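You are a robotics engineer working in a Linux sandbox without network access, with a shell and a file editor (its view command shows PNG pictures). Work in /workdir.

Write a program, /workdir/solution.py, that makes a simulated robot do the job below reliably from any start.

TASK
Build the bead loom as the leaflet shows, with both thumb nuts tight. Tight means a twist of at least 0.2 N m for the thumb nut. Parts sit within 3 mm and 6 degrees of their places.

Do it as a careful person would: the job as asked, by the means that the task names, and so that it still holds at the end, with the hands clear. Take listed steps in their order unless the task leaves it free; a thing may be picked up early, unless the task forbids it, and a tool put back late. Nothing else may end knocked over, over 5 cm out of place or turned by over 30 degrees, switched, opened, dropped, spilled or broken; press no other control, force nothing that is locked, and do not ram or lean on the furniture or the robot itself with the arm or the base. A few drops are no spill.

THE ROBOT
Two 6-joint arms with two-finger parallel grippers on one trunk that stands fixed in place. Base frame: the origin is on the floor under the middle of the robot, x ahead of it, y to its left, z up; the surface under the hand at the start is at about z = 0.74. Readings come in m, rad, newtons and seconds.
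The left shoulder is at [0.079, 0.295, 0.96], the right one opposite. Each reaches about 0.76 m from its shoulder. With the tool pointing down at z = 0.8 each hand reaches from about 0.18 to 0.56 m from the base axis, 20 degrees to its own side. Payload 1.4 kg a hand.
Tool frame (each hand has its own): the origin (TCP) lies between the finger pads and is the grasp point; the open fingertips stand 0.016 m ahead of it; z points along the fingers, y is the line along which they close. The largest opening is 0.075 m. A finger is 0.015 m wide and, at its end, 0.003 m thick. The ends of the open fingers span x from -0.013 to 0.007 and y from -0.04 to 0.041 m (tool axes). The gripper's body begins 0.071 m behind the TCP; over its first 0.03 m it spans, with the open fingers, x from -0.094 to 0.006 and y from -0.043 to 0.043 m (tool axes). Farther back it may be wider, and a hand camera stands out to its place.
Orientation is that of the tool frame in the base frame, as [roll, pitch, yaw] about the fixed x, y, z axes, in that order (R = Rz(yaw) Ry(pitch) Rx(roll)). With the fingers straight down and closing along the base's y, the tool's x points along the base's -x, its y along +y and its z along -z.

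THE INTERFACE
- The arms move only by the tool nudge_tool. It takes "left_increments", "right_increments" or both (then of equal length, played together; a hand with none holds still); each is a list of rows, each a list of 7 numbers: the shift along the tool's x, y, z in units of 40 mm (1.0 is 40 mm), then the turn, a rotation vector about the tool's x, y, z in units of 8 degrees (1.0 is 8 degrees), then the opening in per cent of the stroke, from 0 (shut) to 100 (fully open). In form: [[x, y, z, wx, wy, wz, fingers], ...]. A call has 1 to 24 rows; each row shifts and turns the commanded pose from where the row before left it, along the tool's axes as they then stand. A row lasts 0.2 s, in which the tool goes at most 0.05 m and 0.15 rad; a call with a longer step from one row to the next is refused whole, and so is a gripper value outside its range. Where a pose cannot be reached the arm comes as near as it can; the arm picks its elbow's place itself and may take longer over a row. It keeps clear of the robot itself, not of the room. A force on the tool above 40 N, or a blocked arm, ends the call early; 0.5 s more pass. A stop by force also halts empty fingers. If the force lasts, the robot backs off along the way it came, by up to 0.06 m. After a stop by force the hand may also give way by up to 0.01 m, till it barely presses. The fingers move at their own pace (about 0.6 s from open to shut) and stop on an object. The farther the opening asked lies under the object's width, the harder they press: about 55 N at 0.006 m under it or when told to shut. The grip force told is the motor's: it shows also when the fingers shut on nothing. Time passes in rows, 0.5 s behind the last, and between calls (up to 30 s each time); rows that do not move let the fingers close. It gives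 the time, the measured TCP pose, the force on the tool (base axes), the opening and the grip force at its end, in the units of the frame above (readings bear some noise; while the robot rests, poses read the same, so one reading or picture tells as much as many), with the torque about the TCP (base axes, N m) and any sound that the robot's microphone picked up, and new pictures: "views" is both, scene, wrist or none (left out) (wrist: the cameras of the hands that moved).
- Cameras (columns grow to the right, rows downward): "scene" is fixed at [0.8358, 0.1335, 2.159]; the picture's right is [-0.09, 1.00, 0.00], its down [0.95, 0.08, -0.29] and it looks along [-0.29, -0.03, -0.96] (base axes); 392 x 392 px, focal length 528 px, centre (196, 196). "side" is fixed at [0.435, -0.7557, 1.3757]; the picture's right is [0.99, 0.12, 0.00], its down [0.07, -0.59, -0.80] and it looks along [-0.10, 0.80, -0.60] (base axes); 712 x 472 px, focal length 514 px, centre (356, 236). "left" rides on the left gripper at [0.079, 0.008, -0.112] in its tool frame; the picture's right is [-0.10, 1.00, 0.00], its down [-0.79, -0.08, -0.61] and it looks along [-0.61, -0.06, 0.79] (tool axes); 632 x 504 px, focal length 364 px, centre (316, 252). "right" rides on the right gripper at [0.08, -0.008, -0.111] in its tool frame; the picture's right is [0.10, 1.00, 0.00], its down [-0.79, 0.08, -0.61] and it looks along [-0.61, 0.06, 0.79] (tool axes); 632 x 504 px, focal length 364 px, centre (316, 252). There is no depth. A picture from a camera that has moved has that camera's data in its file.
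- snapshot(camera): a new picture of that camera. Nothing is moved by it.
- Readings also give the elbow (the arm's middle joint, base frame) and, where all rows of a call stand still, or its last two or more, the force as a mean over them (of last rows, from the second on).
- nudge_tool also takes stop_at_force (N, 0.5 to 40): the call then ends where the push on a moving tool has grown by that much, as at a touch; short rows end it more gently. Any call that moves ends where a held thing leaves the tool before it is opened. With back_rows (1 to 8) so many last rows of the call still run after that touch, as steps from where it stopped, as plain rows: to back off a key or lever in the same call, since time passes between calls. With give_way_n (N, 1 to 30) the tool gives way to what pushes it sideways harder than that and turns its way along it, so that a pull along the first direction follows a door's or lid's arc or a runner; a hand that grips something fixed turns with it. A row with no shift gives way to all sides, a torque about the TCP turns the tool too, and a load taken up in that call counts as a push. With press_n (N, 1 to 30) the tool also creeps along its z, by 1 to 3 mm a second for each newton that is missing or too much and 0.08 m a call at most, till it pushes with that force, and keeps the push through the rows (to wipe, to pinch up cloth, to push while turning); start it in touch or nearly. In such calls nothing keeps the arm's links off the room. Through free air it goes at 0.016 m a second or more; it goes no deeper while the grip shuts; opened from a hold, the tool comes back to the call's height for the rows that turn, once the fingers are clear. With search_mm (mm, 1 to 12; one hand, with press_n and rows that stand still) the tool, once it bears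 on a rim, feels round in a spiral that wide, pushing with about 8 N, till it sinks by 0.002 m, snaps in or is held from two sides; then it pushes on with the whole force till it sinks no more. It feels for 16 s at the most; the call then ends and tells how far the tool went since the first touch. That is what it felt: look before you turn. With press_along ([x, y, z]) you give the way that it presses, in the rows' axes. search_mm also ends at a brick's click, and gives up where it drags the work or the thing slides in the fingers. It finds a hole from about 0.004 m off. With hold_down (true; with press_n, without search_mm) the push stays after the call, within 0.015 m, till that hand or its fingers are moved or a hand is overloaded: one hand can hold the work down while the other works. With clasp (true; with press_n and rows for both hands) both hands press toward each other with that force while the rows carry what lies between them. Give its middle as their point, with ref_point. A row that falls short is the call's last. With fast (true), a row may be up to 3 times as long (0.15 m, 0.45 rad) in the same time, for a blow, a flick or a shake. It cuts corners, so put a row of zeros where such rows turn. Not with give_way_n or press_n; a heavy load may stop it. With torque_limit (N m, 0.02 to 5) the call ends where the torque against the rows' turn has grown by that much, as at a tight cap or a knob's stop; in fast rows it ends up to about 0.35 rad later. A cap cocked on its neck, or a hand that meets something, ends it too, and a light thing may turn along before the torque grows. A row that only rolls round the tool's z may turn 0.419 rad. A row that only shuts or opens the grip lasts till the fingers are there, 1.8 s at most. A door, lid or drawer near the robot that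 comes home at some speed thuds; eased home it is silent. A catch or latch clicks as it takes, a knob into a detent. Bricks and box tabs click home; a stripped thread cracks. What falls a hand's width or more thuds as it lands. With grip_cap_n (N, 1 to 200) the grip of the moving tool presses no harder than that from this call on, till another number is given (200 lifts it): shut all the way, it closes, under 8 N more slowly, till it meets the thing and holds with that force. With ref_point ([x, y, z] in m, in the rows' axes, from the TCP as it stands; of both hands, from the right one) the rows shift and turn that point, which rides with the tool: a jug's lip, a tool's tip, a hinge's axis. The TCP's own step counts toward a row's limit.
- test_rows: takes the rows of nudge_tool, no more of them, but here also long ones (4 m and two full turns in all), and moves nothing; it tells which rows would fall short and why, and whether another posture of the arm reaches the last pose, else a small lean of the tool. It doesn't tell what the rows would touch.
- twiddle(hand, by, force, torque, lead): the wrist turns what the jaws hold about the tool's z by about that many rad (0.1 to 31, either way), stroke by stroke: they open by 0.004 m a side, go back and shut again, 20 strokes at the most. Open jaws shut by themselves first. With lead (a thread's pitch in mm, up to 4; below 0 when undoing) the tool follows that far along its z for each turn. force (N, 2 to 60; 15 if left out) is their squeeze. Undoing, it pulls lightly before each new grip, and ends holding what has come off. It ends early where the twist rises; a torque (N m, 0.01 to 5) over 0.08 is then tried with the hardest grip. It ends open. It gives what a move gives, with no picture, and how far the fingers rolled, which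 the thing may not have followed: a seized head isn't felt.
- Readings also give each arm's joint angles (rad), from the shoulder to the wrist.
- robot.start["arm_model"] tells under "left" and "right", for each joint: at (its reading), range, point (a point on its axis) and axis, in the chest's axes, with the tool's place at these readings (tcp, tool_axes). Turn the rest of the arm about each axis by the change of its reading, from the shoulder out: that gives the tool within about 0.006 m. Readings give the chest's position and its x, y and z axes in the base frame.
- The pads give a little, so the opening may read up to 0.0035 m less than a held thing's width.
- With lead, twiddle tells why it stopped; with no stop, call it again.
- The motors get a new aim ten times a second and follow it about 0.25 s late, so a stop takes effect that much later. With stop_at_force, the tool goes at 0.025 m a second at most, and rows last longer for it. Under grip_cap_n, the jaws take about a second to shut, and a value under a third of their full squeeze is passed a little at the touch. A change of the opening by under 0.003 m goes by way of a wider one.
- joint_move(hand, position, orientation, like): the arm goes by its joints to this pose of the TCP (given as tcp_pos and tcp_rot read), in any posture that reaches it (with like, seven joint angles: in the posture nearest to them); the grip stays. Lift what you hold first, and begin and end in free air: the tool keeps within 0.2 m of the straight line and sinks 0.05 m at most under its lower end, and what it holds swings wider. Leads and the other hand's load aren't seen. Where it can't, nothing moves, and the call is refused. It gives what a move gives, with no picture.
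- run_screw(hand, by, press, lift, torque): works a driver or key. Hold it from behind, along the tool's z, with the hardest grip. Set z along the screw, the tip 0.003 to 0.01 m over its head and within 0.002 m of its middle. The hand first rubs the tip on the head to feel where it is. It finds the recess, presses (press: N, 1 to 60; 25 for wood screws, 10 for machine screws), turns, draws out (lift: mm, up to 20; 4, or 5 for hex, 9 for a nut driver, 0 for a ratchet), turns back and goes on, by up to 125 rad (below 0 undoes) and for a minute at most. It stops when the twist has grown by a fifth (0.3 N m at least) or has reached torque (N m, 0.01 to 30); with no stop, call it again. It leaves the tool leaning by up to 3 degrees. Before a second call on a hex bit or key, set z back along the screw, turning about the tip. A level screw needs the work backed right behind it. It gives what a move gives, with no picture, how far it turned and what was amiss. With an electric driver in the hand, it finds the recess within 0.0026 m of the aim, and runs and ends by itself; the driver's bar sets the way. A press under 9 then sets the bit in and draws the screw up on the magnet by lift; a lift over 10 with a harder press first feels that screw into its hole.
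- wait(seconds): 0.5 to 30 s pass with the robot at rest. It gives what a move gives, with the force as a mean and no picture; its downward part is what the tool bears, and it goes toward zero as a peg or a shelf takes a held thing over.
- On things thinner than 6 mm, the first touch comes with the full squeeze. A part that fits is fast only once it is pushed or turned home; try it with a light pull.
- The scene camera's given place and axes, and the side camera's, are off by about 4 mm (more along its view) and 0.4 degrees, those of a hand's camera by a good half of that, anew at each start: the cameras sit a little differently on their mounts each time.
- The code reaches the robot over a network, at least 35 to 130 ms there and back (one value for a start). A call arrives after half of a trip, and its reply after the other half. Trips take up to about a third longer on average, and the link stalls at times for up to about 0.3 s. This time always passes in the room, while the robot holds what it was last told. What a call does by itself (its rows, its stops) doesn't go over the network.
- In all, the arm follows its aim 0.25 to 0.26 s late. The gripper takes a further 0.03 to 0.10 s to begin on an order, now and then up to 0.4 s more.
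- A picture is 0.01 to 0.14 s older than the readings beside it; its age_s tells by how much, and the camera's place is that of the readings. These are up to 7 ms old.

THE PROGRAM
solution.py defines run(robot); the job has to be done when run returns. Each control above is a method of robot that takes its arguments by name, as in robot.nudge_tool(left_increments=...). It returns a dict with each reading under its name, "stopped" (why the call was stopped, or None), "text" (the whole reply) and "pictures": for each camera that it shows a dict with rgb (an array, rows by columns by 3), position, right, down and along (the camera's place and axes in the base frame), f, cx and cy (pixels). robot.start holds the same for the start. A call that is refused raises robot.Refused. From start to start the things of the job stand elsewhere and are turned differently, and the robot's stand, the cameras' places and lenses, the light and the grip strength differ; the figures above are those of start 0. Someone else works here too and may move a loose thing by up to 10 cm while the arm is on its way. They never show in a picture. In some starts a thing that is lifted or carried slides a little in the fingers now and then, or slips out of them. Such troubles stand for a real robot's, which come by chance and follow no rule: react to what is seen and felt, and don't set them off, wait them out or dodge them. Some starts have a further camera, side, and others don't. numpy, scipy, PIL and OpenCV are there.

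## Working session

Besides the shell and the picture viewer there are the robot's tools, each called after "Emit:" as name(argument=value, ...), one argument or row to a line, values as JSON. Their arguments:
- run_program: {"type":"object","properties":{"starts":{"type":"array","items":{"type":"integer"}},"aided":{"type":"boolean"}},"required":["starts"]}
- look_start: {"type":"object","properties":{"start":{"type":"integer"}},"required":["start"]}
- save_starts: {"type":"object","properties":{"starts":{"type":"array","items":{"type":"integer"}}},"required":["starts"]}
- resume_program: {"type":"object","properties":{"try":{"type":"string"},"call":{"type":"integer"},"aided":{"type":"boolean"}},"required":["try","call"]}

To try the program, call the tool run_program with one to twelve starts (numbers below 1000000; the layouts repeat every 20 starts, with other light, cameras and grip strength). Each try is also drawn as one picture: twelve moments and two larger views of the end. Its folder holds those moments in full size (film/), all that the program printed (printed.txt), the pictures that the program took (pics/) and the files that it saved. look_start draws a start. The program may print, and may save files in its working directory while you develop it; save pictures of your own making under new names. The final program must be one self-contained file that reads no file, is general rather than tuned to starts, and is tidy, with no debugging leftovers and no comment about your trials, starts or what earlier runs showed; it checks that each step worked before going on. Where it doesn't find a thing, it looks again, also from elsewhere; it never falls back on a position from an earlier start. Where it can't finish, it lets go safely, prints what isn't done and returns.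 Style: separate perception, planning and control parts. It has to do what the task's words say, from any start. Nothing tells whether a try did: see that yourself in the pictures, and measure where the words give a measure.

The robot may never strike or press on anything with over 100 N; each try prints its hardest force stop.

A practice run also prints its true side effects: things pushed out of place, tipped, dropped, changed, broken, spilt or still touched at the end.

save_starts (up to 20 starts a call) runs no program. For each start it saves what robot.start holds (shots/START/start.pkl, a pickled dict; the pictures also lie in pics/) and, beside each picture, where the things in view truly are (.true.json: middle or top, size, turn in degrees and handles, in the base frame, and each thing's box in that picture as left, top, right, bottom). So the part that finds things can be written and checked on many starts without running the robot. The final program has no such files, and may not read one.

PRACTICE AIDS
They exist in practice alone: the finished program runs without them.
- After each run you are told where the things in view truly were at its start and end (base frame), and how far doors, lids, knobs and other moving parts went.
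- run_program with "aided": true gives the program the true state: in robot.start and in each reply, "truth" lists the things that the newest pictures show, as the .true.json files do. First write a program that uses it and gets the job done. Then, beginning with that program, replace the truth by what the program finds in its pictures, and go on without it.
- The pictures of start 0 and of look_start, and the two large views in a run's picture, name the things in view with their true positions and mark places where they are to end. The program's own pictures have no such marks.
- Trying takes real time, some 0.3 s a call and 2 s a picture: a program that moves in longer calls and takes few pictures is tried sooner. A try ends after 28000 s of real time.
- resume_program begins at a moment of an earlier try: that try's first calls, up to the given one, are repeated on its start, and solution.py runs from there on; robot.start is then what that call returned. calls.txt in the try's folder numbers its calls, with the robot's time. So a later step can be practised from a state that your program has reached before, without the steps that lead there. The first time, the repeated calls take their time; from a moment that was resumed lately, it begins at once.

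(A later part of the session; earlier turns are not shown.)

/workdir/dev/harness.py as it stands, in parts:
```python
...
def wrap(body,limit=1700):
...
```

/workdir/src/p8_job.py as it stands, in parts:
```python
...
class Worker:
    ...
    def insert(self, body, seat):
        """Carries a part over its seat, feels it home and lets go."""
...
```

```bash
p='/workdir/src/p6_plan.py'; s=open(p).read()
head='''# ==================================================================================================
# Planning: where the parts go, how they are grasped and along which way they are carried
# ==================================================================================================

Seat = namedtuple("Seat", "kind local depth")  # a pose on the base, and the height over it of the first touch
Grasp = namedtuple("Grasp", "tool width depth cost")  # the tool's pose on the part, and the height that frees it
Plan = namedtuple("Plan", "cost hand body grasp gap")

NUT_OPENING, THREAD = 36.0, 6.3
TILTS = (0, 10, 20, 30, 38, 45, 51)
# Places from which the left hand surveys the table: x, y, z, heading and tilt.
LOOKOUTS = [(340, 130, 1010, -10, 15), (390, 60, 990, -60, 10), (280, 120, 1020, -20, -5),
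            (390, 230, 1000, -25, 28), (390, 400, 1010, 5, 25), (290, 420, 1020, 15, -3)]
MORE_LOOKOUTS = [(300, 480, 990, 50, 10), (430, 430, 970, 25, 25), (450, 300, 970, 0, 30), (330, 300, 970, -30, 0),
                 (440, 130, 970, -25, 30), (400, 100, 960, -45, 20), (300, 60, 970, -45, -5)]


def parking_pose(side):
    return shift(230, 500 * side, 1000) @ aim(45 * side, 0)


def lookouts(hand, places):
    return [shift(x, hand.side * y, z) @ aim(hand.side * heading, tilt) for x, y, z, heading, tilt in places]


def off_centre(tool, point):
    """A measure of how badly the camera of a tool at this pose sees a point past the fingers."""
    sight = carry(inverse(tool), point) - CAMERA_PLACE
    return np.arccos(unit(sight) @ unit(np.array([-0.3, 0, 1]))) + norm(sight) / 800


def seats(base_pose):
    """The places of all parts in the order of the leaflet; far cheeks come before near ones."""
    left = np.sign(base_pose[1, 0]) or 1
    far = np.sign(base_pose[0, 1]) or 1
    ends, across = (left, -left), turn(Z, np.pi / 2)

    def at(end, x, y, z):
        return shift(end * x, y, BASE_TOP + z) @ turn(Z, np.pi * (end < 0))

    return ([Seat(CHEEK, at(end, MORTISE_X, row * MORTISE_Y, 0.4), 12.5) for end in ends for row in (far, -far)]
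            + [Seat(BAR, at(end, STUD_X, 0, 12.9) @ across, 22.5) for end in ends]
            + [Seat(NUT, at(end, STUD_X, 0, 22.7 + THREAD), 7.0) for end in ends]
            + [Seat(ROLLER, at(end, MORTISE_X + 21.1, 0, 34.2) @ across, 25.0) for end in ends]
            + [Seat(REED, at(end, MORTISE_X - 15, 0, 61.3) @ across, 17.0) for end in ends]
            + [Seat(kind, at(end, PEG_X, 0, 0.5), 31.5) for kind, end in zip((TEAL, RED), ends)])


def grasp_at(point, heading, tilt, width, top, cost=0.0):
    """The fingertips reach down to this point of a part whose top is at that height."""
    tips = 8 * np.cos(tilt * DEG) + 6.5 * abs(np.sin(tilt * DEG))
    tool = shift(*point) @ turn(Z, heading * DEG) @ shift(z=tips) @ aim(0, tilt) @ shift(-0.5, 0, -8)
    return Grasp(tool, width, top - point[2], cost + ((tilt - 15) / 25) ** 2)


GRASPS = {
    CHEEK: [grasp_at((-15, 0, 52), heading, tilt, 30, 72) for heading in (90, -90) for tilt in TILTS]
    + [grasp_at((-12, 0, 42), heading, tilt, 12, 72, 1.5) for heading in (0, 180) for tilt in TILTS],
    BAR: [grasp_at((x, 0, 2), 0, tilt, 22, BAR_HEIGHT, abs(x) / 30) for x in (-14, -7, 0, 7) for tilt in TILTS],
    ROLLER: [grasp_at((x, 0, -8), 0, tilt, 22, 11, abs(x) / 20) for x in (-10, 0, 10) for tilt in TILTS],
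    REED: [grasp_at((x, 0, -8), 0, tilt, 11.5, 6, abs(x) / 20) for x in (-10, 0, 10) for tilt in TILTS],
    NUT: [grasp_at((0, 0, 2.5), 0, tilt, 26, NUT_HEIGHT) for tilt in TILTS],
    TEAL: [grasp_at((0, 0, 17), 0, tilt, 34, 36) for tilt in TILTS],
}
GRASPS[RED] = GRASPS[TEAL]


def symmetries(kind):
    """The turns that leave a part looking the same, and what each costs in a grasp."""
    count = 1 if kind is CHEEK else 24 if kind.axis is Z else 2
    rolls = (0, 15, -15, 30, -30) if kind.axis is X else (0,)
    pairs = list(itertools.product(range(count), rolls))
    return (np.array([turn(Z, 2 * np.pi * k / count) @ turn(X, roll * DEG) for k, roll in pairs]),
            np.array([(roll / 18) ** 2 for _, roll in pairs]))


def upward(tool):
    """The steepest direction in which open fingers leave a part without brushing it."""
    return unit(Z - tool[:3, 1] * tool[2, 1])


'''
a=s.index('def gripper_points'); b=s.index('def choose_pick'); c=s.index('def within_reach')
mid='''def grasp_costs(world, kind, poses, tool, opening, rise, without):
    """For each hand, and each of these poses of a part, the cost of having the tool at that pose on it."""
    tools, target = poses @ tool, carry(inverse(tool), kind.middle)
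    reach = np.array([pose_costs(hand, tools, rise) for hand in world.hands.values()])
    usable = np.isfinite(reach).any(0)
    if usable.any():
        hidden = clearance(world, tools[usable], np.linspace(CAMERA_PLACE, target, 24)[:-3], without) < 0
        reach[:, usable] += crowding(clearance(world, tools[usable], gripper_points(opening), without)) + 1.5 * hidden
    return reach


def pick_plans(world, body):
    """For each hand and grasp, the best way to take a part where it is."""
    turns, extra = symmetries(body.kind)
    plans = {}
    for index, grasp in enumerate(GRASPS[body.kind]):
        for gap, penalty in ((8, 0.0), (5, 1.5)):
            costs = grasp_costs(world, body.kind, body.pose @ turns, grasp.tool, grasp.width + 2 * gap, grasp.depth + 25, [body])
            for hand, row in zip(world.hands.values(), costs + extra + penalty + grasp.cost):
                if row.min() < plans.get((hand, index), (np.inf,))[0]:
                    plans[hand, index] = Plan(row.min(), hand, body, grasp._replace(tool=turns[row.argmin()] @ grasp.tool), gap)
    return plans


def place_costs(world, seat, without):
    """For each hand and grasp, the cost of putting a part into a seat."""
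    turns, extra = symmetries(seat.kind)
    poses, result = world.base.pose @ seat.local @ turns, {}
    for index, grasp in enumerate(GRASPS[seat.kind]):
        costs = grasp_costs(world, seat.kind, poses, grasp.tool, grasp.width + 6, seat.depth + 20, without)
        result.update({(hand, index): row.min() for hand, row in zip(world.hands.values(), costs + 2 * extra)})
    return result


def choose_pick(world, bodies, open_seats, setbacks):
    """Shares like parts out among their seats. Returns the part for the first seat, and its plan or None.

    setbacks counts the failures of each hand with each grasp.
    """
    picks = [pick_plans(world, body) for body in bodies]
    table = [[min((plan._replace(cost=plan.cost + places[key] + setbacks[plan.body, key[0], plan.grasp.tool.tobytes()])
                   for key, plan in plans.items()), key=lambda plan: plan.cost, default=None) for plans in picks]
             for places in (place_costs(world, seat, bodies) for seat in open_seats)]
    costs = np.array([[min(plan.cost, 60) if plan else 60 for plan in row] for row in table])
    chosen = linear_sum_assignment(costs * np.linspace(1.05, 1, len(costs))[:, None])[1][0]
    return bodies[chosen], table[0][chosen] if costs[0, chosen] < 60 else None


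def choose_place(world, body, seat):
    """The best of the like poses on the base for a part in a hand, or None."""
    hand, (turns, extra) = body.parent, symmetries(body.kind)
    tools = world.base.pose @ seat.local @ turns @ inverse(body.local)
    costs = pose_costs(hand, tools, seat.depth + 20) + 4 * tools[:, 2, 1] ** 2 / 0.1
    costs += crowding(np.maximum(clearance(world, tools, gripper_points(hand.width + 6), [body]), 1.1))
    sight = np.linspace(CAMERA_PLACE, carry(body.local, body.kind.middle), 24)[:-3]
    costs += 1.5 * (clearance(world, tools, sight, [body]) < 0)
    return seat.local @ turns[costs.argmin()] if np.isfinite(costs.min()) else None


def nut_tool(axis, heading, tilt):
    """The tool's pose on a nut that is anywhere on the thread over this seat."""
    return axis @ grasp_at((0, 0, 4.5), heading, tilt, 26, NUT_HEIGHT).tool


def choose_strokes(world, nut, axis):
    """The hand, the tilt and the run of headings for the widest clockwise stroke on a nut, or None."""
    headings, strokes = np.arange(540, -1, -5), []
    for tilt in (0, 10, 15, 20, 25, 30):
        tools = np.array([nut_tool(axis, heading, tilt) for heading in headings])
        free = clearance(world, tools, gripper_points(NUT_OPENING), [nut]) > 2.5
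        for hand in world.hands.values():
            costs = pose_costs(hand, tools, 15)
            for usable, run in itertools.groupby(range(len(tools)), (free & (costs < 4)).__getitem__):
                run = list(run)
                if usable and len(run) > 9:
                    strokes.append((min(len(run), 30) - 4 * costs[run].mean(), hand, tilt, headings[run[:37]]))
    return max(strokes, key=lambda stroke: stroke[0])[1:] if strokes else None


def eased(count):
    """Fractions of a way, one a row, that start and end slowly."""
    fractions = np.arange(1, count + 1) / count
    return fractions - 0.11 * np.sin(2 * np.pi * fractions)


'''
tail=s[c:]
tail=tail.replace('''    held = [body for body in world.bodies if body.known and body.parent is hand]
''','''    held = world.held(hand)
''').replace('''        fractions = np.linspace(0, 1, 2 + int(np.abs(down[-1] - up[-1]).max() / 0.075))[1:, None]
        across = up[-1] + (down[-1] - up[-1]) * (fractions - 0.1 * np.sin(2 * np.pi * fractions))
''','''        across = up[-1] + (down[-1] - up[-1]) * eased(1 + int(np.abs(down[-1] - up[-1]).max() / 0.075))[:, None]
''').replace("np.arange(40, 260, 30)","np.arange(55, 260, 25)")
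open(p,'w').write(head+s[a:b]+mid+tail)
E
cat > src/p7_arm.py <<'E'
# ==================================================================================================
# Control: one soft arm
# ==================================================================================================

class Trouble(Exception):
    """A step did not work as planned."""


class Arm:
    """Moves an arm along joint paths, with its command ahead of each joint by that joint's friction."""

    FRICTION = np.array([7, 23, 13, 14, 13, 13]) / 1000
    RUN_UP = np.array([12, 12, 12, 15, 15, 15]) / 1000
    STIFFNESS = np.array([80, 80, 80, 10, 10, 10]) * 1000

    def __init__(self, robot, hand):
        self.robot, self.hand, self.name = robot, hand, hand.name
        self.leads = {way: way * self.FRICTION for way in (1, -1)}
        self.opening, self.command, self.drive = FULL_OPENING, None, np.zeros(6)
        self.read(robot.start)

    def read(self, reply):
        self.reply = reply
        rotation = Rotation.from_euler("xyz", reply[self.name + "_tcp_rot"]).as_matrix()
        self.readings = joint_angles(self.hand.side, pose_of(rotation, np.array(reply[self.name + "_tcp_pos"]) * 1000))
        if self.command is not None:
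            self.drive = np.clip((self.command - self.readings) / self.FRICTION, -1, 1)
        self.hand.read(self.readings, self.drive, 1000 * reply[self.name + "_width"])

    def twist(self):
        """The torque about the vertical that the motors feel against a clockwise turn, in N m."""
        return self.reply[self.name + "_wrist_torque"][2]

    def jump(self, q):
        """A move by the robot's own planner, after which the command is known exactly."""
        pose = tool_pose(self.hand.side, q)
        reply = self.robot.joint_move(hand=self.name, position=(pose[:3, 3] / 1000).tolist(),
                                      orientation=Rotation.from_matrix(pose[:3, :3]).as_euler("xyz").tolist(),
                                      like=np.insert(q, 2, 0).tolist())
        self.command = q
        self.read(reply)

    def rows(self, commands, stride):
        rows, pose = [], tool_pose(self.hand.side, self.command)
        for command in commands:
            goal = tool_pose(self.hand.side, command)
            twist = to_twist(inverse(pose) @ goal)
            for step in between(pose, goal, 1 + int(max(norm(twist[:3]) / 48, norm(twist[3:]) / 0.145) / stride)):
                twist, pose = to_twist(inverse(pose) @ step), step
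                rows.append([*twist[:3] / 40, *twist[3:] / (8 * DEG), 100 * self.opening / FULL_OPENING])
        return np.array(rows).tolist()

    def play(self, commands, look=False, **options):
        """Sends joint commands, one set a row. If the robot halts, the command is set anew where it stands."""
        if not np.isfinite(commands).all():
            raise Trouble(f"the {self.name} arm is too short")
        rows = self.rows(commands, 3 if options.get("fast") else 1)
        for start in range(0, len(rows), 24):
            views = "wrist" if look and start + 24 >= len(rows) else "none"
            reply = self.robot.nudge_tool(**{self.name + "_increments": rows[start:start + 24]}, views=views, **options)
            if reply["stopped"] or "out of reach" in reply["text"]:
                self.command = None
                self.read(reply)
                self.command = self.readings
                try:
                    self.jump(self.readings)
                except self.robot.Refused:
                    pass
                raise Trouble(reply["stopped"] or f"the {self.name} arm fell short")
        self.command = commands[-1]
        self.read(reply)

    def follow(self, path, look=False, opening=None, push=0.0, rest=1, **options):
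        """Sets the fingers, passes through joint readings, one set a row, and rests at the last.

        All the way the joints bear down on what the tool touches with push newtons.
        """
        pause = [] if opening is None else [self.command]
        self.opening = self.opening if opening is None else opening
        links = self.hand.parent.links
        load = -push * np.r_[Z, np.cross(links[-1][:3, 3], Z)] @ joint_twists(self.hand.side, links) / self.STIFFNESS
        steps = np.diff([self.readings, *path], axis=0)
        way = np.where(np.abs(steps) > 0.0008, np.sign(steps), np.clip(load / 0.004, -1, 1))
        commands = path + load + (self.leads[1] * (1 + way) + self.leads[-1] * (1 - way)) / 2
        self.play([*pause, *commands, *[commands[-1]] * rest], look, **options)

    def through(self, poses):
        return np.array([self.hand.readings_at(pose, self.drive) for pose in poses])

    def glide(self, goal, pace=5.0, look=False, push=0.0):
        """Moves the tool straight to the goal, by pace millimetres a row."""
        count = 1 + int(norm(goal[:3, 3] - self.hand.pose[:3, 3]) / pace)
        self.follow(self.through(between(self.hand.pose, goal, count)), look, push=push)

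    def withdraw(self, distance, look=False):
        """Draws the fingers straight up and off, or as far as the arm can stretch."""
        goal = shift(*upward(self.hand.pose) * distance) @ self.hand.pose
        self.glide(within_reach(self.hand, goal), 8, look)

    def settle(self, goal, start):
        """Comes to the goal by way of the start, with every joint in steady motion, and looks."""
        first = self.hand.readings_at(within_reach(self.hand, start))
        way = np.where(self.hand.readings_at(goal) > first, 1, -1)
        last = self.hand.readings_at(goal, way)
        if not np.isfinite(last).all():
            raise Trouble(f"the {self.name} arm is too short")
        first = last - way * np.maximum(way * (last - first), self.RUN_UP)
        back = np.linspace(self.readings, first, 3 + int(np.abs(first - self.readings).max() / 0.03))[1:]
        self.follow(np.vstack([back, np.linspace(first, last, 4)[1:]]), look=True)
        for sign, leads in self.leads.items():
            leads += 0.6 * (way == sign) * np.clip(self.command - self.readings - leads, -0.01, 0.01)

    def wiggle(self, centre, radius, heading, push):
        """Bears down and rubs to and fro through the centre, so that a part on a rim finds its hole."""
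        rows = np.arange(1, 25)
        angles, offsets = (heading + 60 * ((rows - 1) // 8)) * DEG, radius * np.sin(rows * np.pi / 4)
        poses = [shift(offset * np.cos(angle), offset * np.sin(angle)) @ centre for offset, angle in zip(offsets, angles)]
        self.follow(np.array([self.hand.readings_at(pose) for pose in poses[:-2] + [centre]]), look=True, push=push)

    def relax(self):
        """Takes all load off the joints."""
        self.follow(np.array([self.readings]))

    def set_opening(self, opening, look=False, **options):
        self.opening = float(np.clip(opening, 0, FULL_OPENING))
        self.play([self.command] * 2, look, **options)


E
cat > src/p8_job.py <<'E'
# ==================================================================================================
# Control: looking, picking, inserting and tightening
# ==================================================================================================

class Worker:
    """The skills of both arms. Each one checks its result and raises Trouble if it did not work."""

    SEATED = 2.4
    TIGHT, STALLED = 0.52, 0.40  # torque readings in N m, which include the wrist's friction

    def __init__(self, robot):
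        self.robot, self.world = robot, World()
        self.base = self.world.base
        self.arms = {hand: Arm(robot, hand) for hand in self.world.hands.values()}
        picture = robot.start["pictures"]["scene"]
        axes = np.transpose([picture["right"], picture["down"], picture["along"]])
        place = pose_of(Rotation.from_matrix(axes).as_matrix(), np.array(picture["position"]) * 1000)
        self.scene = Frame(self.world.filter, None, place, spread(6, 6, 10, 0.6, 0.6, 0.6))

    def note(self, *words):
        pass

    def view(self, arm):
        pictures = arm.reply["pictures"] or self.robot.snapshot(camera=arm.name)["pictures"]
        return View(pictures[arm.name], arm.hand.camera)

    def see(self, arm, first=(), sure=()):
        """Updates the world from the arm's newest picture. The bodies in sure must not be missed in it."""
        matches = self.world.observe(self.view(arm), first)
        for body in sure:
            match = matches.get(body)
            if not body.known or match and match.count > 30 and match.score < World.GOOD_FIT:
                if body.parent is not arm.hand:
                    self.doubt(body, matches)
                raise Trouble(f"the {body.kind.name} is not where it was")
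        return matches

    def doubt(self, body, matches):
        """Gives up the place of a body that did not show, or that of its holder if that did not either."""
        holder = matches.get(body.parent)
        (body.parent if body.parent and not (holder and holder.score > World.SURE_FIT) else body).lose()

    def travel(self, arm, goal, look=True):
        arm.follow(route(self.world, arm.hand, goal), look)

    def park(self, arm):
        goal = parking_pose(arm.hand.side)
        if norm(arm.hand.pose[:3, 3] - goal[:3, 3]) > 45:
            self.travel(arm, goal, look=False)

    def use(self, hand):
        """The hand's arm, after the other one has made room."""
        for other, arm in self.arms.items():
            if other is not hand:
                self.park(arm)
        return self.arms[hand]

    def look_from(self, hand, lookout, calibrate=False):
        arm = self.use(hand)
        arm.opening = arm.opening if self.world.held(hand) else FULL_OPENING
        self.travel(arm, lookout)
        if calibrate:
            self.world.calibrate(self.view(arm))
        matches = self.see(arm)
        Search(self.world, self.view(arm)).discover(self.world.missing())
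        return matches

    def look_from_above(self):
        """Looks for the large things with the fixed camera."""
        view = View(self.robot.snapshot(camera="scene")["pictures"]["scene"], self.scene)
        Search(self.world, view).discover([body for body in self.world.missing() if body.kind in (BASE, LEAFLET)])

    def survey(self):
        """Clears the view, then looks over the whole table, which also calibrates the arms."""
        for hand in sorted(self.arms, key=lambda hand: -hand.side * hand.pose[1, 3]):
            self.arms[hand].jump(joint_angles(hand.side, parking_pose(hand.side)))
        self.look_from_above()
        for hand in self.arms:
            for index, lookout in enumerate(lookouts(hand, LOOKOUTS)):
                self.look_from(hand, lookout, calibrate=index == 0)

    def search(self, body):
        """Looks for a missing body, first from where its last place is seen best."""
        views = [(hand, lookout) for hand in self.arms for lookout in lookouts(hand, LOOKOUTS + MORE_LOOKOUTS)]
        views.sort(key=lambda view: off_centre(view[1], body.pose[:3, 3]))
        near, far = views[:6], sorted(views[6:], key=lambda view: view[0].side)
        for hand, lookout in near + far:
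            if not body.found:
                self.look_from(hand, lookout)

    def aim_at(self, arm, goal, run_up, point, tolerance, bodies):
        """Brings the tool to goal(), as seen, until a point of its frame is within tolerance sideways."""
        for attempt in range(5):
            arm.settle(goal(), shift(*run_up) @ goal())
            self.see(arm, bodies, bodies)
            miss = carry(arm.hand.pose, point) - carry(goal(), point)
            turned = norm(to_twist(inverse(goal()) @ arm.hand.pose)[3:])
            self.note("aim", miss, turned / DEG)
            if norm(miss[:2]) < tolerance * (1 + 0.2 * attempt) and abs(miss[2]) < 3 and turned < 1.5 * DEG:
                break

    def grip(self, plan):
        """Shuts the fingers on a part."""
        arm, body, grasp = self.use(plan.hand), plan.body, plan.grasp
        bodies = [body.parent, body] if body.parent else [body]
        way, planned = upward(body.pose @ grasp.tool), body.pose

        def above(height):
            return shift(*way * height) @ body.pose @ grasp.tool

        arm.opening = min(grasp.width + 2 * plan.gap, FULL_OPENING)
        self.travel(arm, within_reach(arm.hand, above(grasp.depth + 35)))
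        self.see(arm, bodies, [body])
        if norm(carry(planned, body.kind.hull) - carry(body.pose, body.kind.hull)).max() > 18:
            raise Trouble(f"the {body.kind.name} has moved")
        self.aim_at(arm, lambda: above(grasp.depth + 5), 10 * way, 8 * Z, 1.5, bodies)
        arm.glide(above(0), look=True)
        self.see(arm, bodies)
        miss = (arm.hand.pose - above(0))[:3, 3]
        if norm(miss) > 2.5:
            arm.glide(above(0), look=True)
            self.see(arm, bodies)
        self.note("at grasp", miss, (arm.hand.pose - above(0))[:3, 3])
        arm.relax()
        arm.set_opening(0, grip_cap_n=200)
        if abs(arm.hand.width - grasp.width + 1) > 3.5:
            raise Trouble(f"the fingers closed to {arm.hand.width:.0f} mm on a {body.kind.name}")
        self.world.take(body, arm.hand)

    def pick(self, plan):
        arm, body = self.arms[plan.hand], plan.body
        self.grip(plan)
        arm.glide(shift(z=22) @ arm.hand.pose, look=True)
        self.see(arm, [body], [body])
        self.note("in hand", to_twist(plan.grasp.tool @ body.local) * [1, 1, 1, 57, 57, 57], arm.hand.width)

    def insert(self, body, seat):
        """Carries a part over its seat, feels it home and lets go."""
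        arm, base, local = self.use(body.parent), self.base, choose_place(self.world, body, seat)
        if local is None:
            raise Trouble(f"the {body.kind.name} in the hand cannot reach its place")

        def above(height):
            return base.pose @ shift(z=height) @ local @ inverse(body.local)

        def height():
            self.see(arm, [base, body])
            self.note("at", to_twist(inverse(base.pose @ local) @ body.pose) * [1, 1, 1, 57, 57, 57])
            return (body.pose - base.pose @ local)[2, 3]

        inward = base.pose[:3, 0] * -np.sign(local[0, 3]) * (8 if body.kind is BAR else 0)
        self.travel(arm, within_reach(arm.hand, shift(*2 * inward) @ above(seat.depth + 20)))
        self.see(arm, [base, body], [base, body])
        tip = carry(body.local, Z * (-TENON if body.kind is CHEEK else 0))
        for _ in range(3):
            self.aim_at(arm, lambda: above(seat.depth + 3.5), 10 * Z + inward, tip, 1.1, [base, body])
            if self.sink(arm, above, height, seat.depth):
                break
            arm.glide(above(seat.depth + 8))
        else:
            raise Trouble(f"the {body.kind.name} does not go into its place")
        arm.relax()
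        arm.set_opening(arm.hand.width + 9)
        self.world.seat(body, base, local)
        arm.withdraw(30, look=True)
        self.see(arm, [base, body], [body])

    def sink(self, arm, above, height, depth):
        """Lowers a part from over its first touch, wiggling where it catches. Tells whether it is seated."""
        now, stuck = depth + 3.5, 0
        for _ in range(11):
            before = now
            if stuck:
                self.note("wiggle")
                arm.wiggle(above(now), 1 + 2.5 * stuck, 30 * stuck, 2.5)
                now = height()
                stuck = (stuck + 1) * (now > before - 2.5)
            else:
                goal = max(depth - 5.5 if now > depth - 2 else now - 14, -2)
                arm.glide(above(goal), 4, look=True, push=1.0 * (goal < 0 and now < depth - 2))
                now = height()
                stuck = int(now > max(goal, 0) + 3 or now > before - 1.5)
            if now < self.SEATED or stuck > 3:
                break
        return now < self.SEATED

    def tighten(self, nut, seat):
        """Runs a nut down with light strokes, in which the fingers slip once it is snug, then tightens it."""
        base, local = self.base, shift(z=-THREAD) @ seat.local
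        strokes = choose_strokes(self.world, nut, base.pose @ local)
        if not strokes:
            raise Trouble("no hand has room to turn the nut")
        hand, tilt, headings = strokes
        arm, first, middle, last = self.use(hand), headings[0], headings[len(headings) // 2], headings[-1]
        self.note("strokes", hand.name, tilt, first, last)

        def at(heading):
            return nut_tool(base.pose @ local, heading, tilt)

        def swing(start, end, **options):
            angles = start + (end - start) * eased(2 + int(abs(end - start) / 14))
            arm.follow(np.array([hand.readings_at(at(angle)) for angle in angles]), rest=2, fast=True, **options)

        arm.opening = NUT_OPENING
        self.travel(arm, within_reach(hand, shift(z=40) @ at(middle)))
        self.see(arm, [base, nut], [base, nut])
        self.aim_at(arm, lambda: shift(z=20) @ at(middle), 10 * Z, 8 * Z, 1.5, [base])
        arm.glide(at(middle))
        heading, snug = middle, False
        for stroke in range(int(4000 / (first - last))):
            swing(heading, first, look=True, opening=NUT_OPENING)
            self.see(arm, [base], [base])
            miss = (hand.pose - at(first))[:3, 3]
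            if norm(miss) > 2.5:
                arm.glide(at(first))
            self.note("stroke", self.turned[nut], miss, (hand.pose - at(first))[:3, 3], arm.reply.get("truth"))
            if snug or self.turned[nut] > 360 * THREAD - 60 and stroke % 2 == 0:
                heading, snug = self.wrench(arm, at, first, last), False
                if heading is None:
                    break
            else:
                try:
                    swing(first, last, opening=0, grip_cap_n=8)
                    snug = arm.twist() > 0.15
                except Trouble:
                    snug = True
                heading = min(headings, key=lambda angle: norm(to_twist(inverse(at(angle)) @ hand.pose)[3:]))
                self.note("   end", heading, (hand.pose - at(heading))[:3, 3], arm.twist() * 100, hand.width)
                if abs(hand.width - 25.5) > 3.5:
                    raise Trouble("the fingers lost the nut")
            self.turned[nut] += first - (heading or last)
            nut.put(base, shift(z=max(0, THREAD - self.turned[nut] / 360)) @ local,
                    spread(0.3, 0.3, 1.5, 0.5, 0.5, 0), spread(0, 0, 3, 0, 0, 0))
        else:
            raise Trouble("the nut does not get tight")
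        arm.relax()
        arm.set_opening(NUT_OPENING)
        nut.put(base, local, spread(0.3, 0.3, 1, 0.5, 0.5, 0), spread(0, 0, 3, 0, 0, 0))
        arm.withdraw(30, look=True)
        self.see(arm, [base, nut])
        self.note("nut at", (nut.pose - base.pose @ local)[:3, 3], arm.reply.get("truth"))

    def wrench(self, arm, at, heading, last):
        """Turns the nut by small steps with a hard grip. Returns None once it is tight, else the heading reached."""
        arm.relax()
        arm.set_opening(0, grip_cap_n=200)
        if abs(arm.hand.width - 25) > 3.5:
            raise Trouble("the fingers missed the nut")
        before, twists = self.base.pose, [0.0]
        while heading > last:
            heading -= 10 if twists[-1] < 0.25 else 4
            arm.follow(np.array([arm.hand.readings_at(at(heading))]), look=twists[-1] > 0.3, push=2.0, rest=2)
            twists.append(arm.twist())
            if twists[-2] > 0.3:
                self.see(arm, [self.base])
            spun = -to_twist(inverse(before) @ self.base.pose)[5] / DEG
            self.note("step", heading, twists[-1] * 100, spun, arm.reply.get("truth"))
            if sum(twists[-2:]) / 2 > (self.STALLED if spun > 3 else self.TIGHT):
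                return None
        arm.relax()
        return heading


# ==================================================================================================
# The job
# ==================================================================================================

class Job:
    """Goes through the steps of the leaflet, and sets each one right before going on."""

    ATTEMPTS = 7

    def __init__(self, robot):
        self.worker = Worker(robot)
        self.world, self.seats = self.worker.world, []
        self.parts, self.tight, self.setbacks = {}, set(), Counter()
        self.worker.turned = Counter()

    def is_filled(self, index):
        return index in self.parts and self.parts[index].parent is self.world.base

    def is_done(self, index):
        return self.is_filled(index) and (self.seats[index].kind is not NUT or self.parts[index] in self.tight)

    def locate(self, bodies):
        """Looks for all that is missing. The bodies named have to be found."""
        for body in self.world.missing():
            if body in bodies or body in [part.parent for part in bodies] or body.misses < 9:
                self.worker.search(body)
                body.misses = 0 if body.found else 9
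        for body in bodies:
            if not body.known:
                raise Trouble(f"the {body.kind.name} is nowhere to be seen")

    def fill(self, index):
        seat, world = self.seats[index], self.world
        spare = [body for body in world.bodies if body.kind is seat.kind and body.parent is not world.base]
        self.locate([world.base] + spare)
        part = next((body for body in spare if body.parent in self.worker.arms), None)
        if not part:
            empty = [other for k, other in enumerate(self.seats) if other.kind is seat.kind and not self.is_filled(k)]
            part, plan = choose_pick(world, spare, empty, self.setbacks)
            if not plan:
                raise Trouble(f"the {part.kind.name} cannot be brought to its place")
            self.worker.note("plan", seat.kind.name, plan.hand.name, plan.cost, plan.gap, plan.grasp.width)
            self.setbacks[part, plan.hand, plan.grasp.tool.tobytes()] += 0.6
            self.worker.pick(plan)
        self.parts = {k: body for k, body in self.parts.items() if body is not part} | {index: part}
        self.worker.insert(part, seat)

    def step(self, index):
        if not self.is_filled(index):
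            self.fill(index)
        if not self.is_done(index):
            self.locate([self.world.base])
            self.worker.tighten(self.parts[index], self.seats[index])
            self.tight.add(self.parts[index])

    def recover(self):
        """Finds out which hands still hold a part, opens the others and raises them all."""
        for hand, arm in self.worker.arms.items():
            for body in self.world.held(hand):
                if hand.width < 4:
                    body.lose()
            if hand.pose[2, 3] < TABLE + 130:
                arm.relax()
                if not self.world.held(hand):
                    arm.set_opening(max(hand.width + 10 * (arm.opening == 0), 30))
                arm.withdraw(45)

    def build(self):
        self.worker.survey()
        self.locate([self.world.base])
        self.seats, attempts, shaken = seats(self.world.base.pose), Counter(), False
        while (index := next((k for k in range(len(self.seats)) if not self.is_done(k)), None)) is not None:
            attempts[index] += 1
            if attempts[index] > self.ATTEMPTS:
                return
            try:
                if shaken:
                    self.recover()
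                shaken = True
                self.step(index)
                shaken = False
                self.worker.note("done", index)
            except Trouble as trouble:
                self.worker.note("TROUBLE", trouble)
                print(f"Trying again: {trouble}.")

    def finish(self):
        self.recover()
        for arm in self.worker.arms.values():
            self.worker.park(arm)
        undone = [seat.kind.name for index, seat in enumerate(self.seats) if not self.is_done(index)]
        print("Not done: " + ", ".join(undone or ["all"]) if undone or not self.seats else "The loom is built.")


def run(robot):
    job = Job(robot)
    try:
        job.build()
    except (Trouble, robot.Refused) as trouble:
        print(f"Giving up: {trouble}.")
    job.finish()
E
cat > dev/harness.py <<'E'
import os; os.environ['OMP_NUM_THREADS']='1'; os.environ['OPENBLAS_NUM_THREADS']='1'
import sys; sys.path.insert(0,'/workdir/dev'); sys.path.insert(0,'/workdir')
import loom, json, time, pickle, traceback, re, copy
from loom import *
import models
cv2.setNumThreads(1)
np.set_printoptions(precision=1,suppress=True,linewidth=200)
KINDS={k.name:k for k in vars(loom).values() if isinstance(k,Kind)}
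def mm(M): M=M.copy(); M[:3,3]*=1000; return M
def truth(s):
    th=json.load(open(f'/workdir/shots/{s%20}/pics/000_scene.true.json'))['things']
    out=[(n,mm(M)) for n,M in models.truth_poses(th)]
    sp=[t['name'].replace(' thread','') for t in th if 'spool' in t['name']]
    return [(sp.pop(0) if n=='spool' else n,M) for n,M in out]
def overlay(w,view,s=1,jaws=False):
    im=cv2.resize(np.clip(view.image[:,:,::-1],0,255).astype(np.uint8),None,fx=s,fy=s,interpolation=cv2.INTER_CUBIC)
    back=inverse(view.camera.pose)
    items=[(b.kind.shape,b.pose,w.solids(view,b.pose,b.kind,[b])) for b in w.bodies if b.known]
    if jaws: items.append((Hand.JAWS,view.camera.parent.pose,[]))
    for sh,P,so in items:
        for p in view.samples(sh,back@P,so).pixels: cv2.circle(im,tuple(int(v) for v in ((p+.5)*s-.5)*16),16 if s>1.5 else 10,(0,255,0),-1,cv2.LINE_AA,4)
    return im
class Watchdog(BaseException): pass
class Spy:
    "wraps the robot: logs every call"
    def __init__(s,robot,limit): s.r=robot; s.start=robot.start; s.Refused=robot.Refused; s.n=0; s.log=[]; s.out=open('log.txt','w',buffering=1); s.clock=0; s.limit=limit; s.troubles=0
    def say(s,*a):
        f=lambda x:'%.2f'%x if isinstance(x,float) else '' if x is None else [(t['name'][-4:],t['centre'],t['yaw']) for t in x if 'base' in t['name'] or 'nut' in t['name'] and t['centre'][2]>.77] if isinstance(x,list) and x and isinstance(x[0],dict) else x
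        print('[%d %.0fs]'%(s.n,s.clock),*map(f,a),file=s.out)
    def __getattr__(s,name):
        if name.startswith('__'): raise AttributeError(name)
        def call(**k):
            if s.clock>s.limit or os.path.exists('/workdir/STOP'): raise Watchdog()
            try: r=getattr(s.r,name)(**k)
            except s.Refused as e: s.say('!! refused',name,e); raise
            s.n+=1; s.clock=r.get('clock',s.clock)
            s.log.append((s.n,name,k,{a:b for a,b in r.items() if a!='pictures'}))
            t=r['text']; odd=[l for l in t.split('\n') if not re.match(r'^(clock|left_|right_|chest|truth|left joints|right joints)',l) and l.strip()]
            if r.get('stopped') or re.search('short|reach|meet|sound|heard|click|thud',t): s.say('!!',name,'|',' '.join(odd)[:300])
            return r
        return call
def init_truth(w,s):
    tr=truth(s)
    for b in w.bodies:
        if not b.parent and b.kind is not LEAFLET:
            i=[n for n,M in tr].index(b.kind.name); b.put_on_table(tr.pop(i)[1])
def instrument(spy):
    os.makedirs('ov',exist_ok=True); spy.views=[]; spy.moves=[]
    Worker.note=lambda self,*a: spy.say(*a)
    observe=World.observe
    def observe2(self,view,first=()):
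        hand=view.camera.parent; before=hand.pose; m=observe(self,view,first)
        cv2.imwrite('ov/%03d.jpg'%spy.n,overlay(self,view,1.5),[1,80])
        spy.say('   see',hand.name[0],' '.join('%s %.2f/%d'%(b.kind.name[:5],m[b].score,m[b].count) if m.get(b) else b.kind.name[:5]+' -' for b in first),'| bad:',' '.join('%s %.2f/%d'%(b.kind.name[:5],x.score,x.count) for b,x in m.items() if x and x.score<.55 and b not in first),'| hand',to_twist(inverse(before)@hand.pose)[:3])
        spy.views.append((spy.n,hand.name,hand.parent.readings,hand.parent.drive,hand.pose,hand.camera.pose,[(b.kind.name,b.pose) for b in self.bodies if b.known],hand.width))
        return m
    World.observe=observe2
    put,lose=Body.put_on_table,Body.lose
    def put2(self,pose): put(self,pose); spy.say('found',self.kind.name,pose[:3,3],np.degrees(np.arctan2(pose[1,0],pose[0,0])))
    def lose2(self): lose(self); spy.say('LOST',self.kind.name,self.pose[:3,3])
    Body.put_on_table,Body.lose=put2,lose2
    play=Arm.play
    def play2(self,commands,*a,**k):
        q0,c0=self.readings,self.command; play(self,commands,*a,**k)
        spy.moves.append((spy.n,self.name,sys._getframe(2).f_code.co_name,q0,c0,np.array(commands),self.readings,self.hand.width))
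    Arm.play=play2
    step=Job.step
    def step2(self,i):
        checkpoint(self,spy); step(self,i)
    Job.step=step2
def checkpoint(job,spy):
    w=job.worker; r=w.robot; w.robot=None; rep={}
    for a in w.arms.values(): a.robot=None; rep[a]=a.reply; a.reply={**a.reply,'pictures':{}}
    class P(pickle.Pickler):
        def persistent_id(s,o): return o.name if isinstance(o,Kind) else None
    P(open('ck_%03d.pkl'%spy.n,'wb')).dump(job)
    w.robot=r
    for a in w.arms.values(): a.robot=r; a.reply=rep[a]
def restore(path,spy):
    class U(pickle.Unpickler):
        def persistent_load(s,n): return KINDS[n]
    job=U(open(path,'rb')).load(); job.worker.robot=spy
    for a in job.worker.arms.values(): a.robot=spy
    return job
def start_number(): return int(re.search(r'start(\d+)',os.getcwd()).group(1))
def wrap(body,limit=1700):
    def run(robot):
        spy=Spy(robot,limit); instrument(spy); t=time.process_time()
        try: body(spy)
        except (Exception,Watchdog): spy.say(traceback.format_exc()); print(traceback.format_exc()[-300:])
        spy.say('cpu',time.process_time()-t)
        pickle.dump(dict(calls=spy.log,views=spy.views,moves=spy.moves),open('log.pkl','wb'))
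    return run
E
cat > dev/t10.py <<'E'
from off import *
LEAF={0:(688,84,15),1:(696,50,9),2:(795,-2,-3),3:(738,68,-8),9:(681,21,-9),10:(664,23,-3),13:(684,212,-1),15:(618,67,-3),18:(662,61,1),19:(729,68,-6)}
def setup(s):
    w=World(); init_truth(w,s)
    if s in LEAF: w.bodies[1].put_on_table(shift(*LEAF[s][:2],TABLE)@turn(Z,LEAF[s][2]*DEG))
    return w
if __name__=='__main__':
  for s in map(int,sys.argv[1:]):
    w=setup(s); out=[]; t=time.time(); S=seats(w.base.pose)
    for i,seat in enumerate(S):
        free=[b for b in w.bodies if b.kind is seat.kind and b.parent is not w.base]
        b,p=choose_pick(w,free,[x for x in S[i:] if x.kind is seat.kind],Counter())
        out.append('%s%s%.1f'%(seat.kind.name[:2],p.hand.name[0].upper()+('f' if p.grasp.width==12 else ''),p.cost) if p else seat.kind.name[:2]+'---')
        w.seat(b,w.base,seat.local)
        if seat.kind is NUT:
            st=choose_strokes(w,b,w.base.pose@shift(z=-THREAD)@seat.local); out.append('[%s%d:%d]'%(st[0].name[0],st[1],st[2][0]-st[2][-1]) if st else '[---]')
    print(s,' '.join(out),'%.0fs'%(time.time()-t))
E
cd dev; python build.py; (python t10.py 0 1 2 3 4 5 6 7 8 9 > a.txt 2>&1 &  python t10.py 10 11 12 13 14 15 16 17 18 19 > b.txt 2>&1; wait); cat a.txt b.txt
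```

```text
0 chL1.5 chL1.5 chR1.3 chL0.5 baL0.2 baR1.2 nuL0.0 [l15:180] nuL0.2 [l20:150] roL0.2 roR0.4 reL0.1 reR0.9 teL0.9 reL0.1 4s
1 chLf2.0 chL0.7 chR0.8 chL0.2 baL0.3 baR0.8 nuL0.8 [l15:180] nuR0.1 [l15:165] roL0.3 roR0.4 reL0.2 reR0.3 teL0.9 reL0.3 4s
2 chRf4.0 ch--- chR0.6 chL0.6 ba--- baR1.2 nuL2.8 [---] nuR0.4 [r15:180] ro--- roL0.4 reR10.0 reL0.9 teR1.0 reL1.1 4s
3 chL1.1 chL1.2 chL4.8 chR3.5 baL0.3 baR0.7 nuL0.2 [l20:180] nuR2.6 [r20:155] roL0.7 roR0.3 reL0.5 reR0.4 teR0.9 reL3.7 4s
4 chL0.4 chL0.6 chR0.7 chR0.3 baL0.3 baR0.2 nuL2.1 [l15:180] nuR0.1 [r20:165] roL0.2 roR0.7 reL0.2 reR0.4 teR0.4 reL0.2 4s
5 chL0.6 chL3.8 chR1.3 chL3.7 baL7.6 baR0.8 nuL0.1 [l20:180] nuR0.2 [r20:145] roL0.8 roR0.3 reL0.6 reR0.4 teR0.8 reL2.1 4s
6 chL0.3 chL0.3 chR0.8 chR0.3 baL0.5 baR0.3 nuL0.0 [l20:180] nuR0.5 [r20:155] roL0.2 roR0.3 reL0.2 reR0.2 teR0.8 reL1.6 4s
7 chL1.8 chL1.4 chR0.6 chR0.3 baL0.5 baR0.2 nuL0.1 [l20:180] nuR0.1 [r15:170] roL0.2 roR0.2 reL0.2 reR0.2 teR0.4 reL2.4 4s
8 chL1.6 chL0.7 chL5.2 chR2.4 baL0.5 baR0.4 nuL0.0 [l20:180] nuR0.4 [r20:145] roL0.9 roR0.8 reL0.2 reR0.5 teR0.9 reL1.6 4s
9 chL0.8 chL0.4 chR0.4 chR0.4 baL0.4 baR0.5 nuL0.2 [l15:180] nuR0.1 [r15:170] roL0.2 roR0.2 reL0.2 reR0.2 teR0.0 reL1.9 4s
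10 chL0.5 chL0.4 chR0.6 chR0.3 baL0.3 baR0.7 nuL0.1 [l15:180] nuL1.2 [r15:165] roL0.2 roR0.2 reL0.2 reR0.2 teR0.4 reL0.1 4s
11 chL0.6 chL0.4 chR1.1 chR0.2 baL0.7 baR0.7 nuL0.0 [l15:180] nu--- [r20:145] roL1.2 roR4.7 reL3.5 reR1.6 teR0.7 reL0.1 4s
12 chLf2.4 chL0.5 chR1.3 chL0.4 baL0.5 baR2.9 nuL0.3 [l20:180] nuR0.1 [l20:175] roL0.2 roR0.3 reL0.1 reR0.2 teR1.3 reL0.1 4s
13 chL0.9 chL1.1 chL2.1 chR0.6 baL0.2 ba--- nuL0.5 [l15:180] nuR0.4 [l20:160] roL0.6 ro--- reL0.5 reR7.2 teR1.5 reL0.2 4s
14 chL1.2 chL0.2 chR0.4 chR0.2 baL0.2 baR0.4 nuL0.1 [l20:165] nuR0.1 [r15:170] roL0.2 roR0.2 reL0.2 reR0.2 teR0.4 reL2.3 4s
15 chL0.4 chL0.7 chR2.0 chR0.4 baL0.8 baL7.4 nuL0.1 [l15:180] nuR0.4 [l20:180] roL0.2 roR0.5 reL0.1 reR0.7 teR1.0 reL0.0 4s
16 chL0.6 chL0.9 chR1.6 chL1.6 baL0.4 baR1.3 nuL0.1 [l15:180] nuR0.4 [r25:100] roL0.2 roR0.2 reL0.1 reR0.6 teL0.0 reL2.7 4s
17 chL0.3 chL0.4 chR1.6 chR1.3 baL0.3 baR0.4 nuL0.1 [l15:180] nuR2.6 [r15:165] roL1.9 roR0.2 reL2.6 reR0.2 teR0.4 reL0.1 4s
18 chL0.7 chL0.7 chR0.3 chR0.2 baL0.4 baR0.5 nuL0.1 [l15:180] nuR0.1 [r15:180] roL0.3 roR0.2 reL0.3 reR0.1 teR2.3 reL0.5 4s
19 chL1.8 chR1.0 chR1.5 chR0.6 baL3.2 baR1.1 nuL0.1 [l20:160] nuR0.4 [r25:80] roL0.4 roR1.0 reL0.4 reR1.1 teR0.4 reL4.2 4s
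```

```bash
cd /workdir; cat > solution.py <<'E'
import sys; sys.path.insert(0,'/workdir/dev')
from harness import *
run=wrap(loom.run)
E
```

```text
(no output)
```

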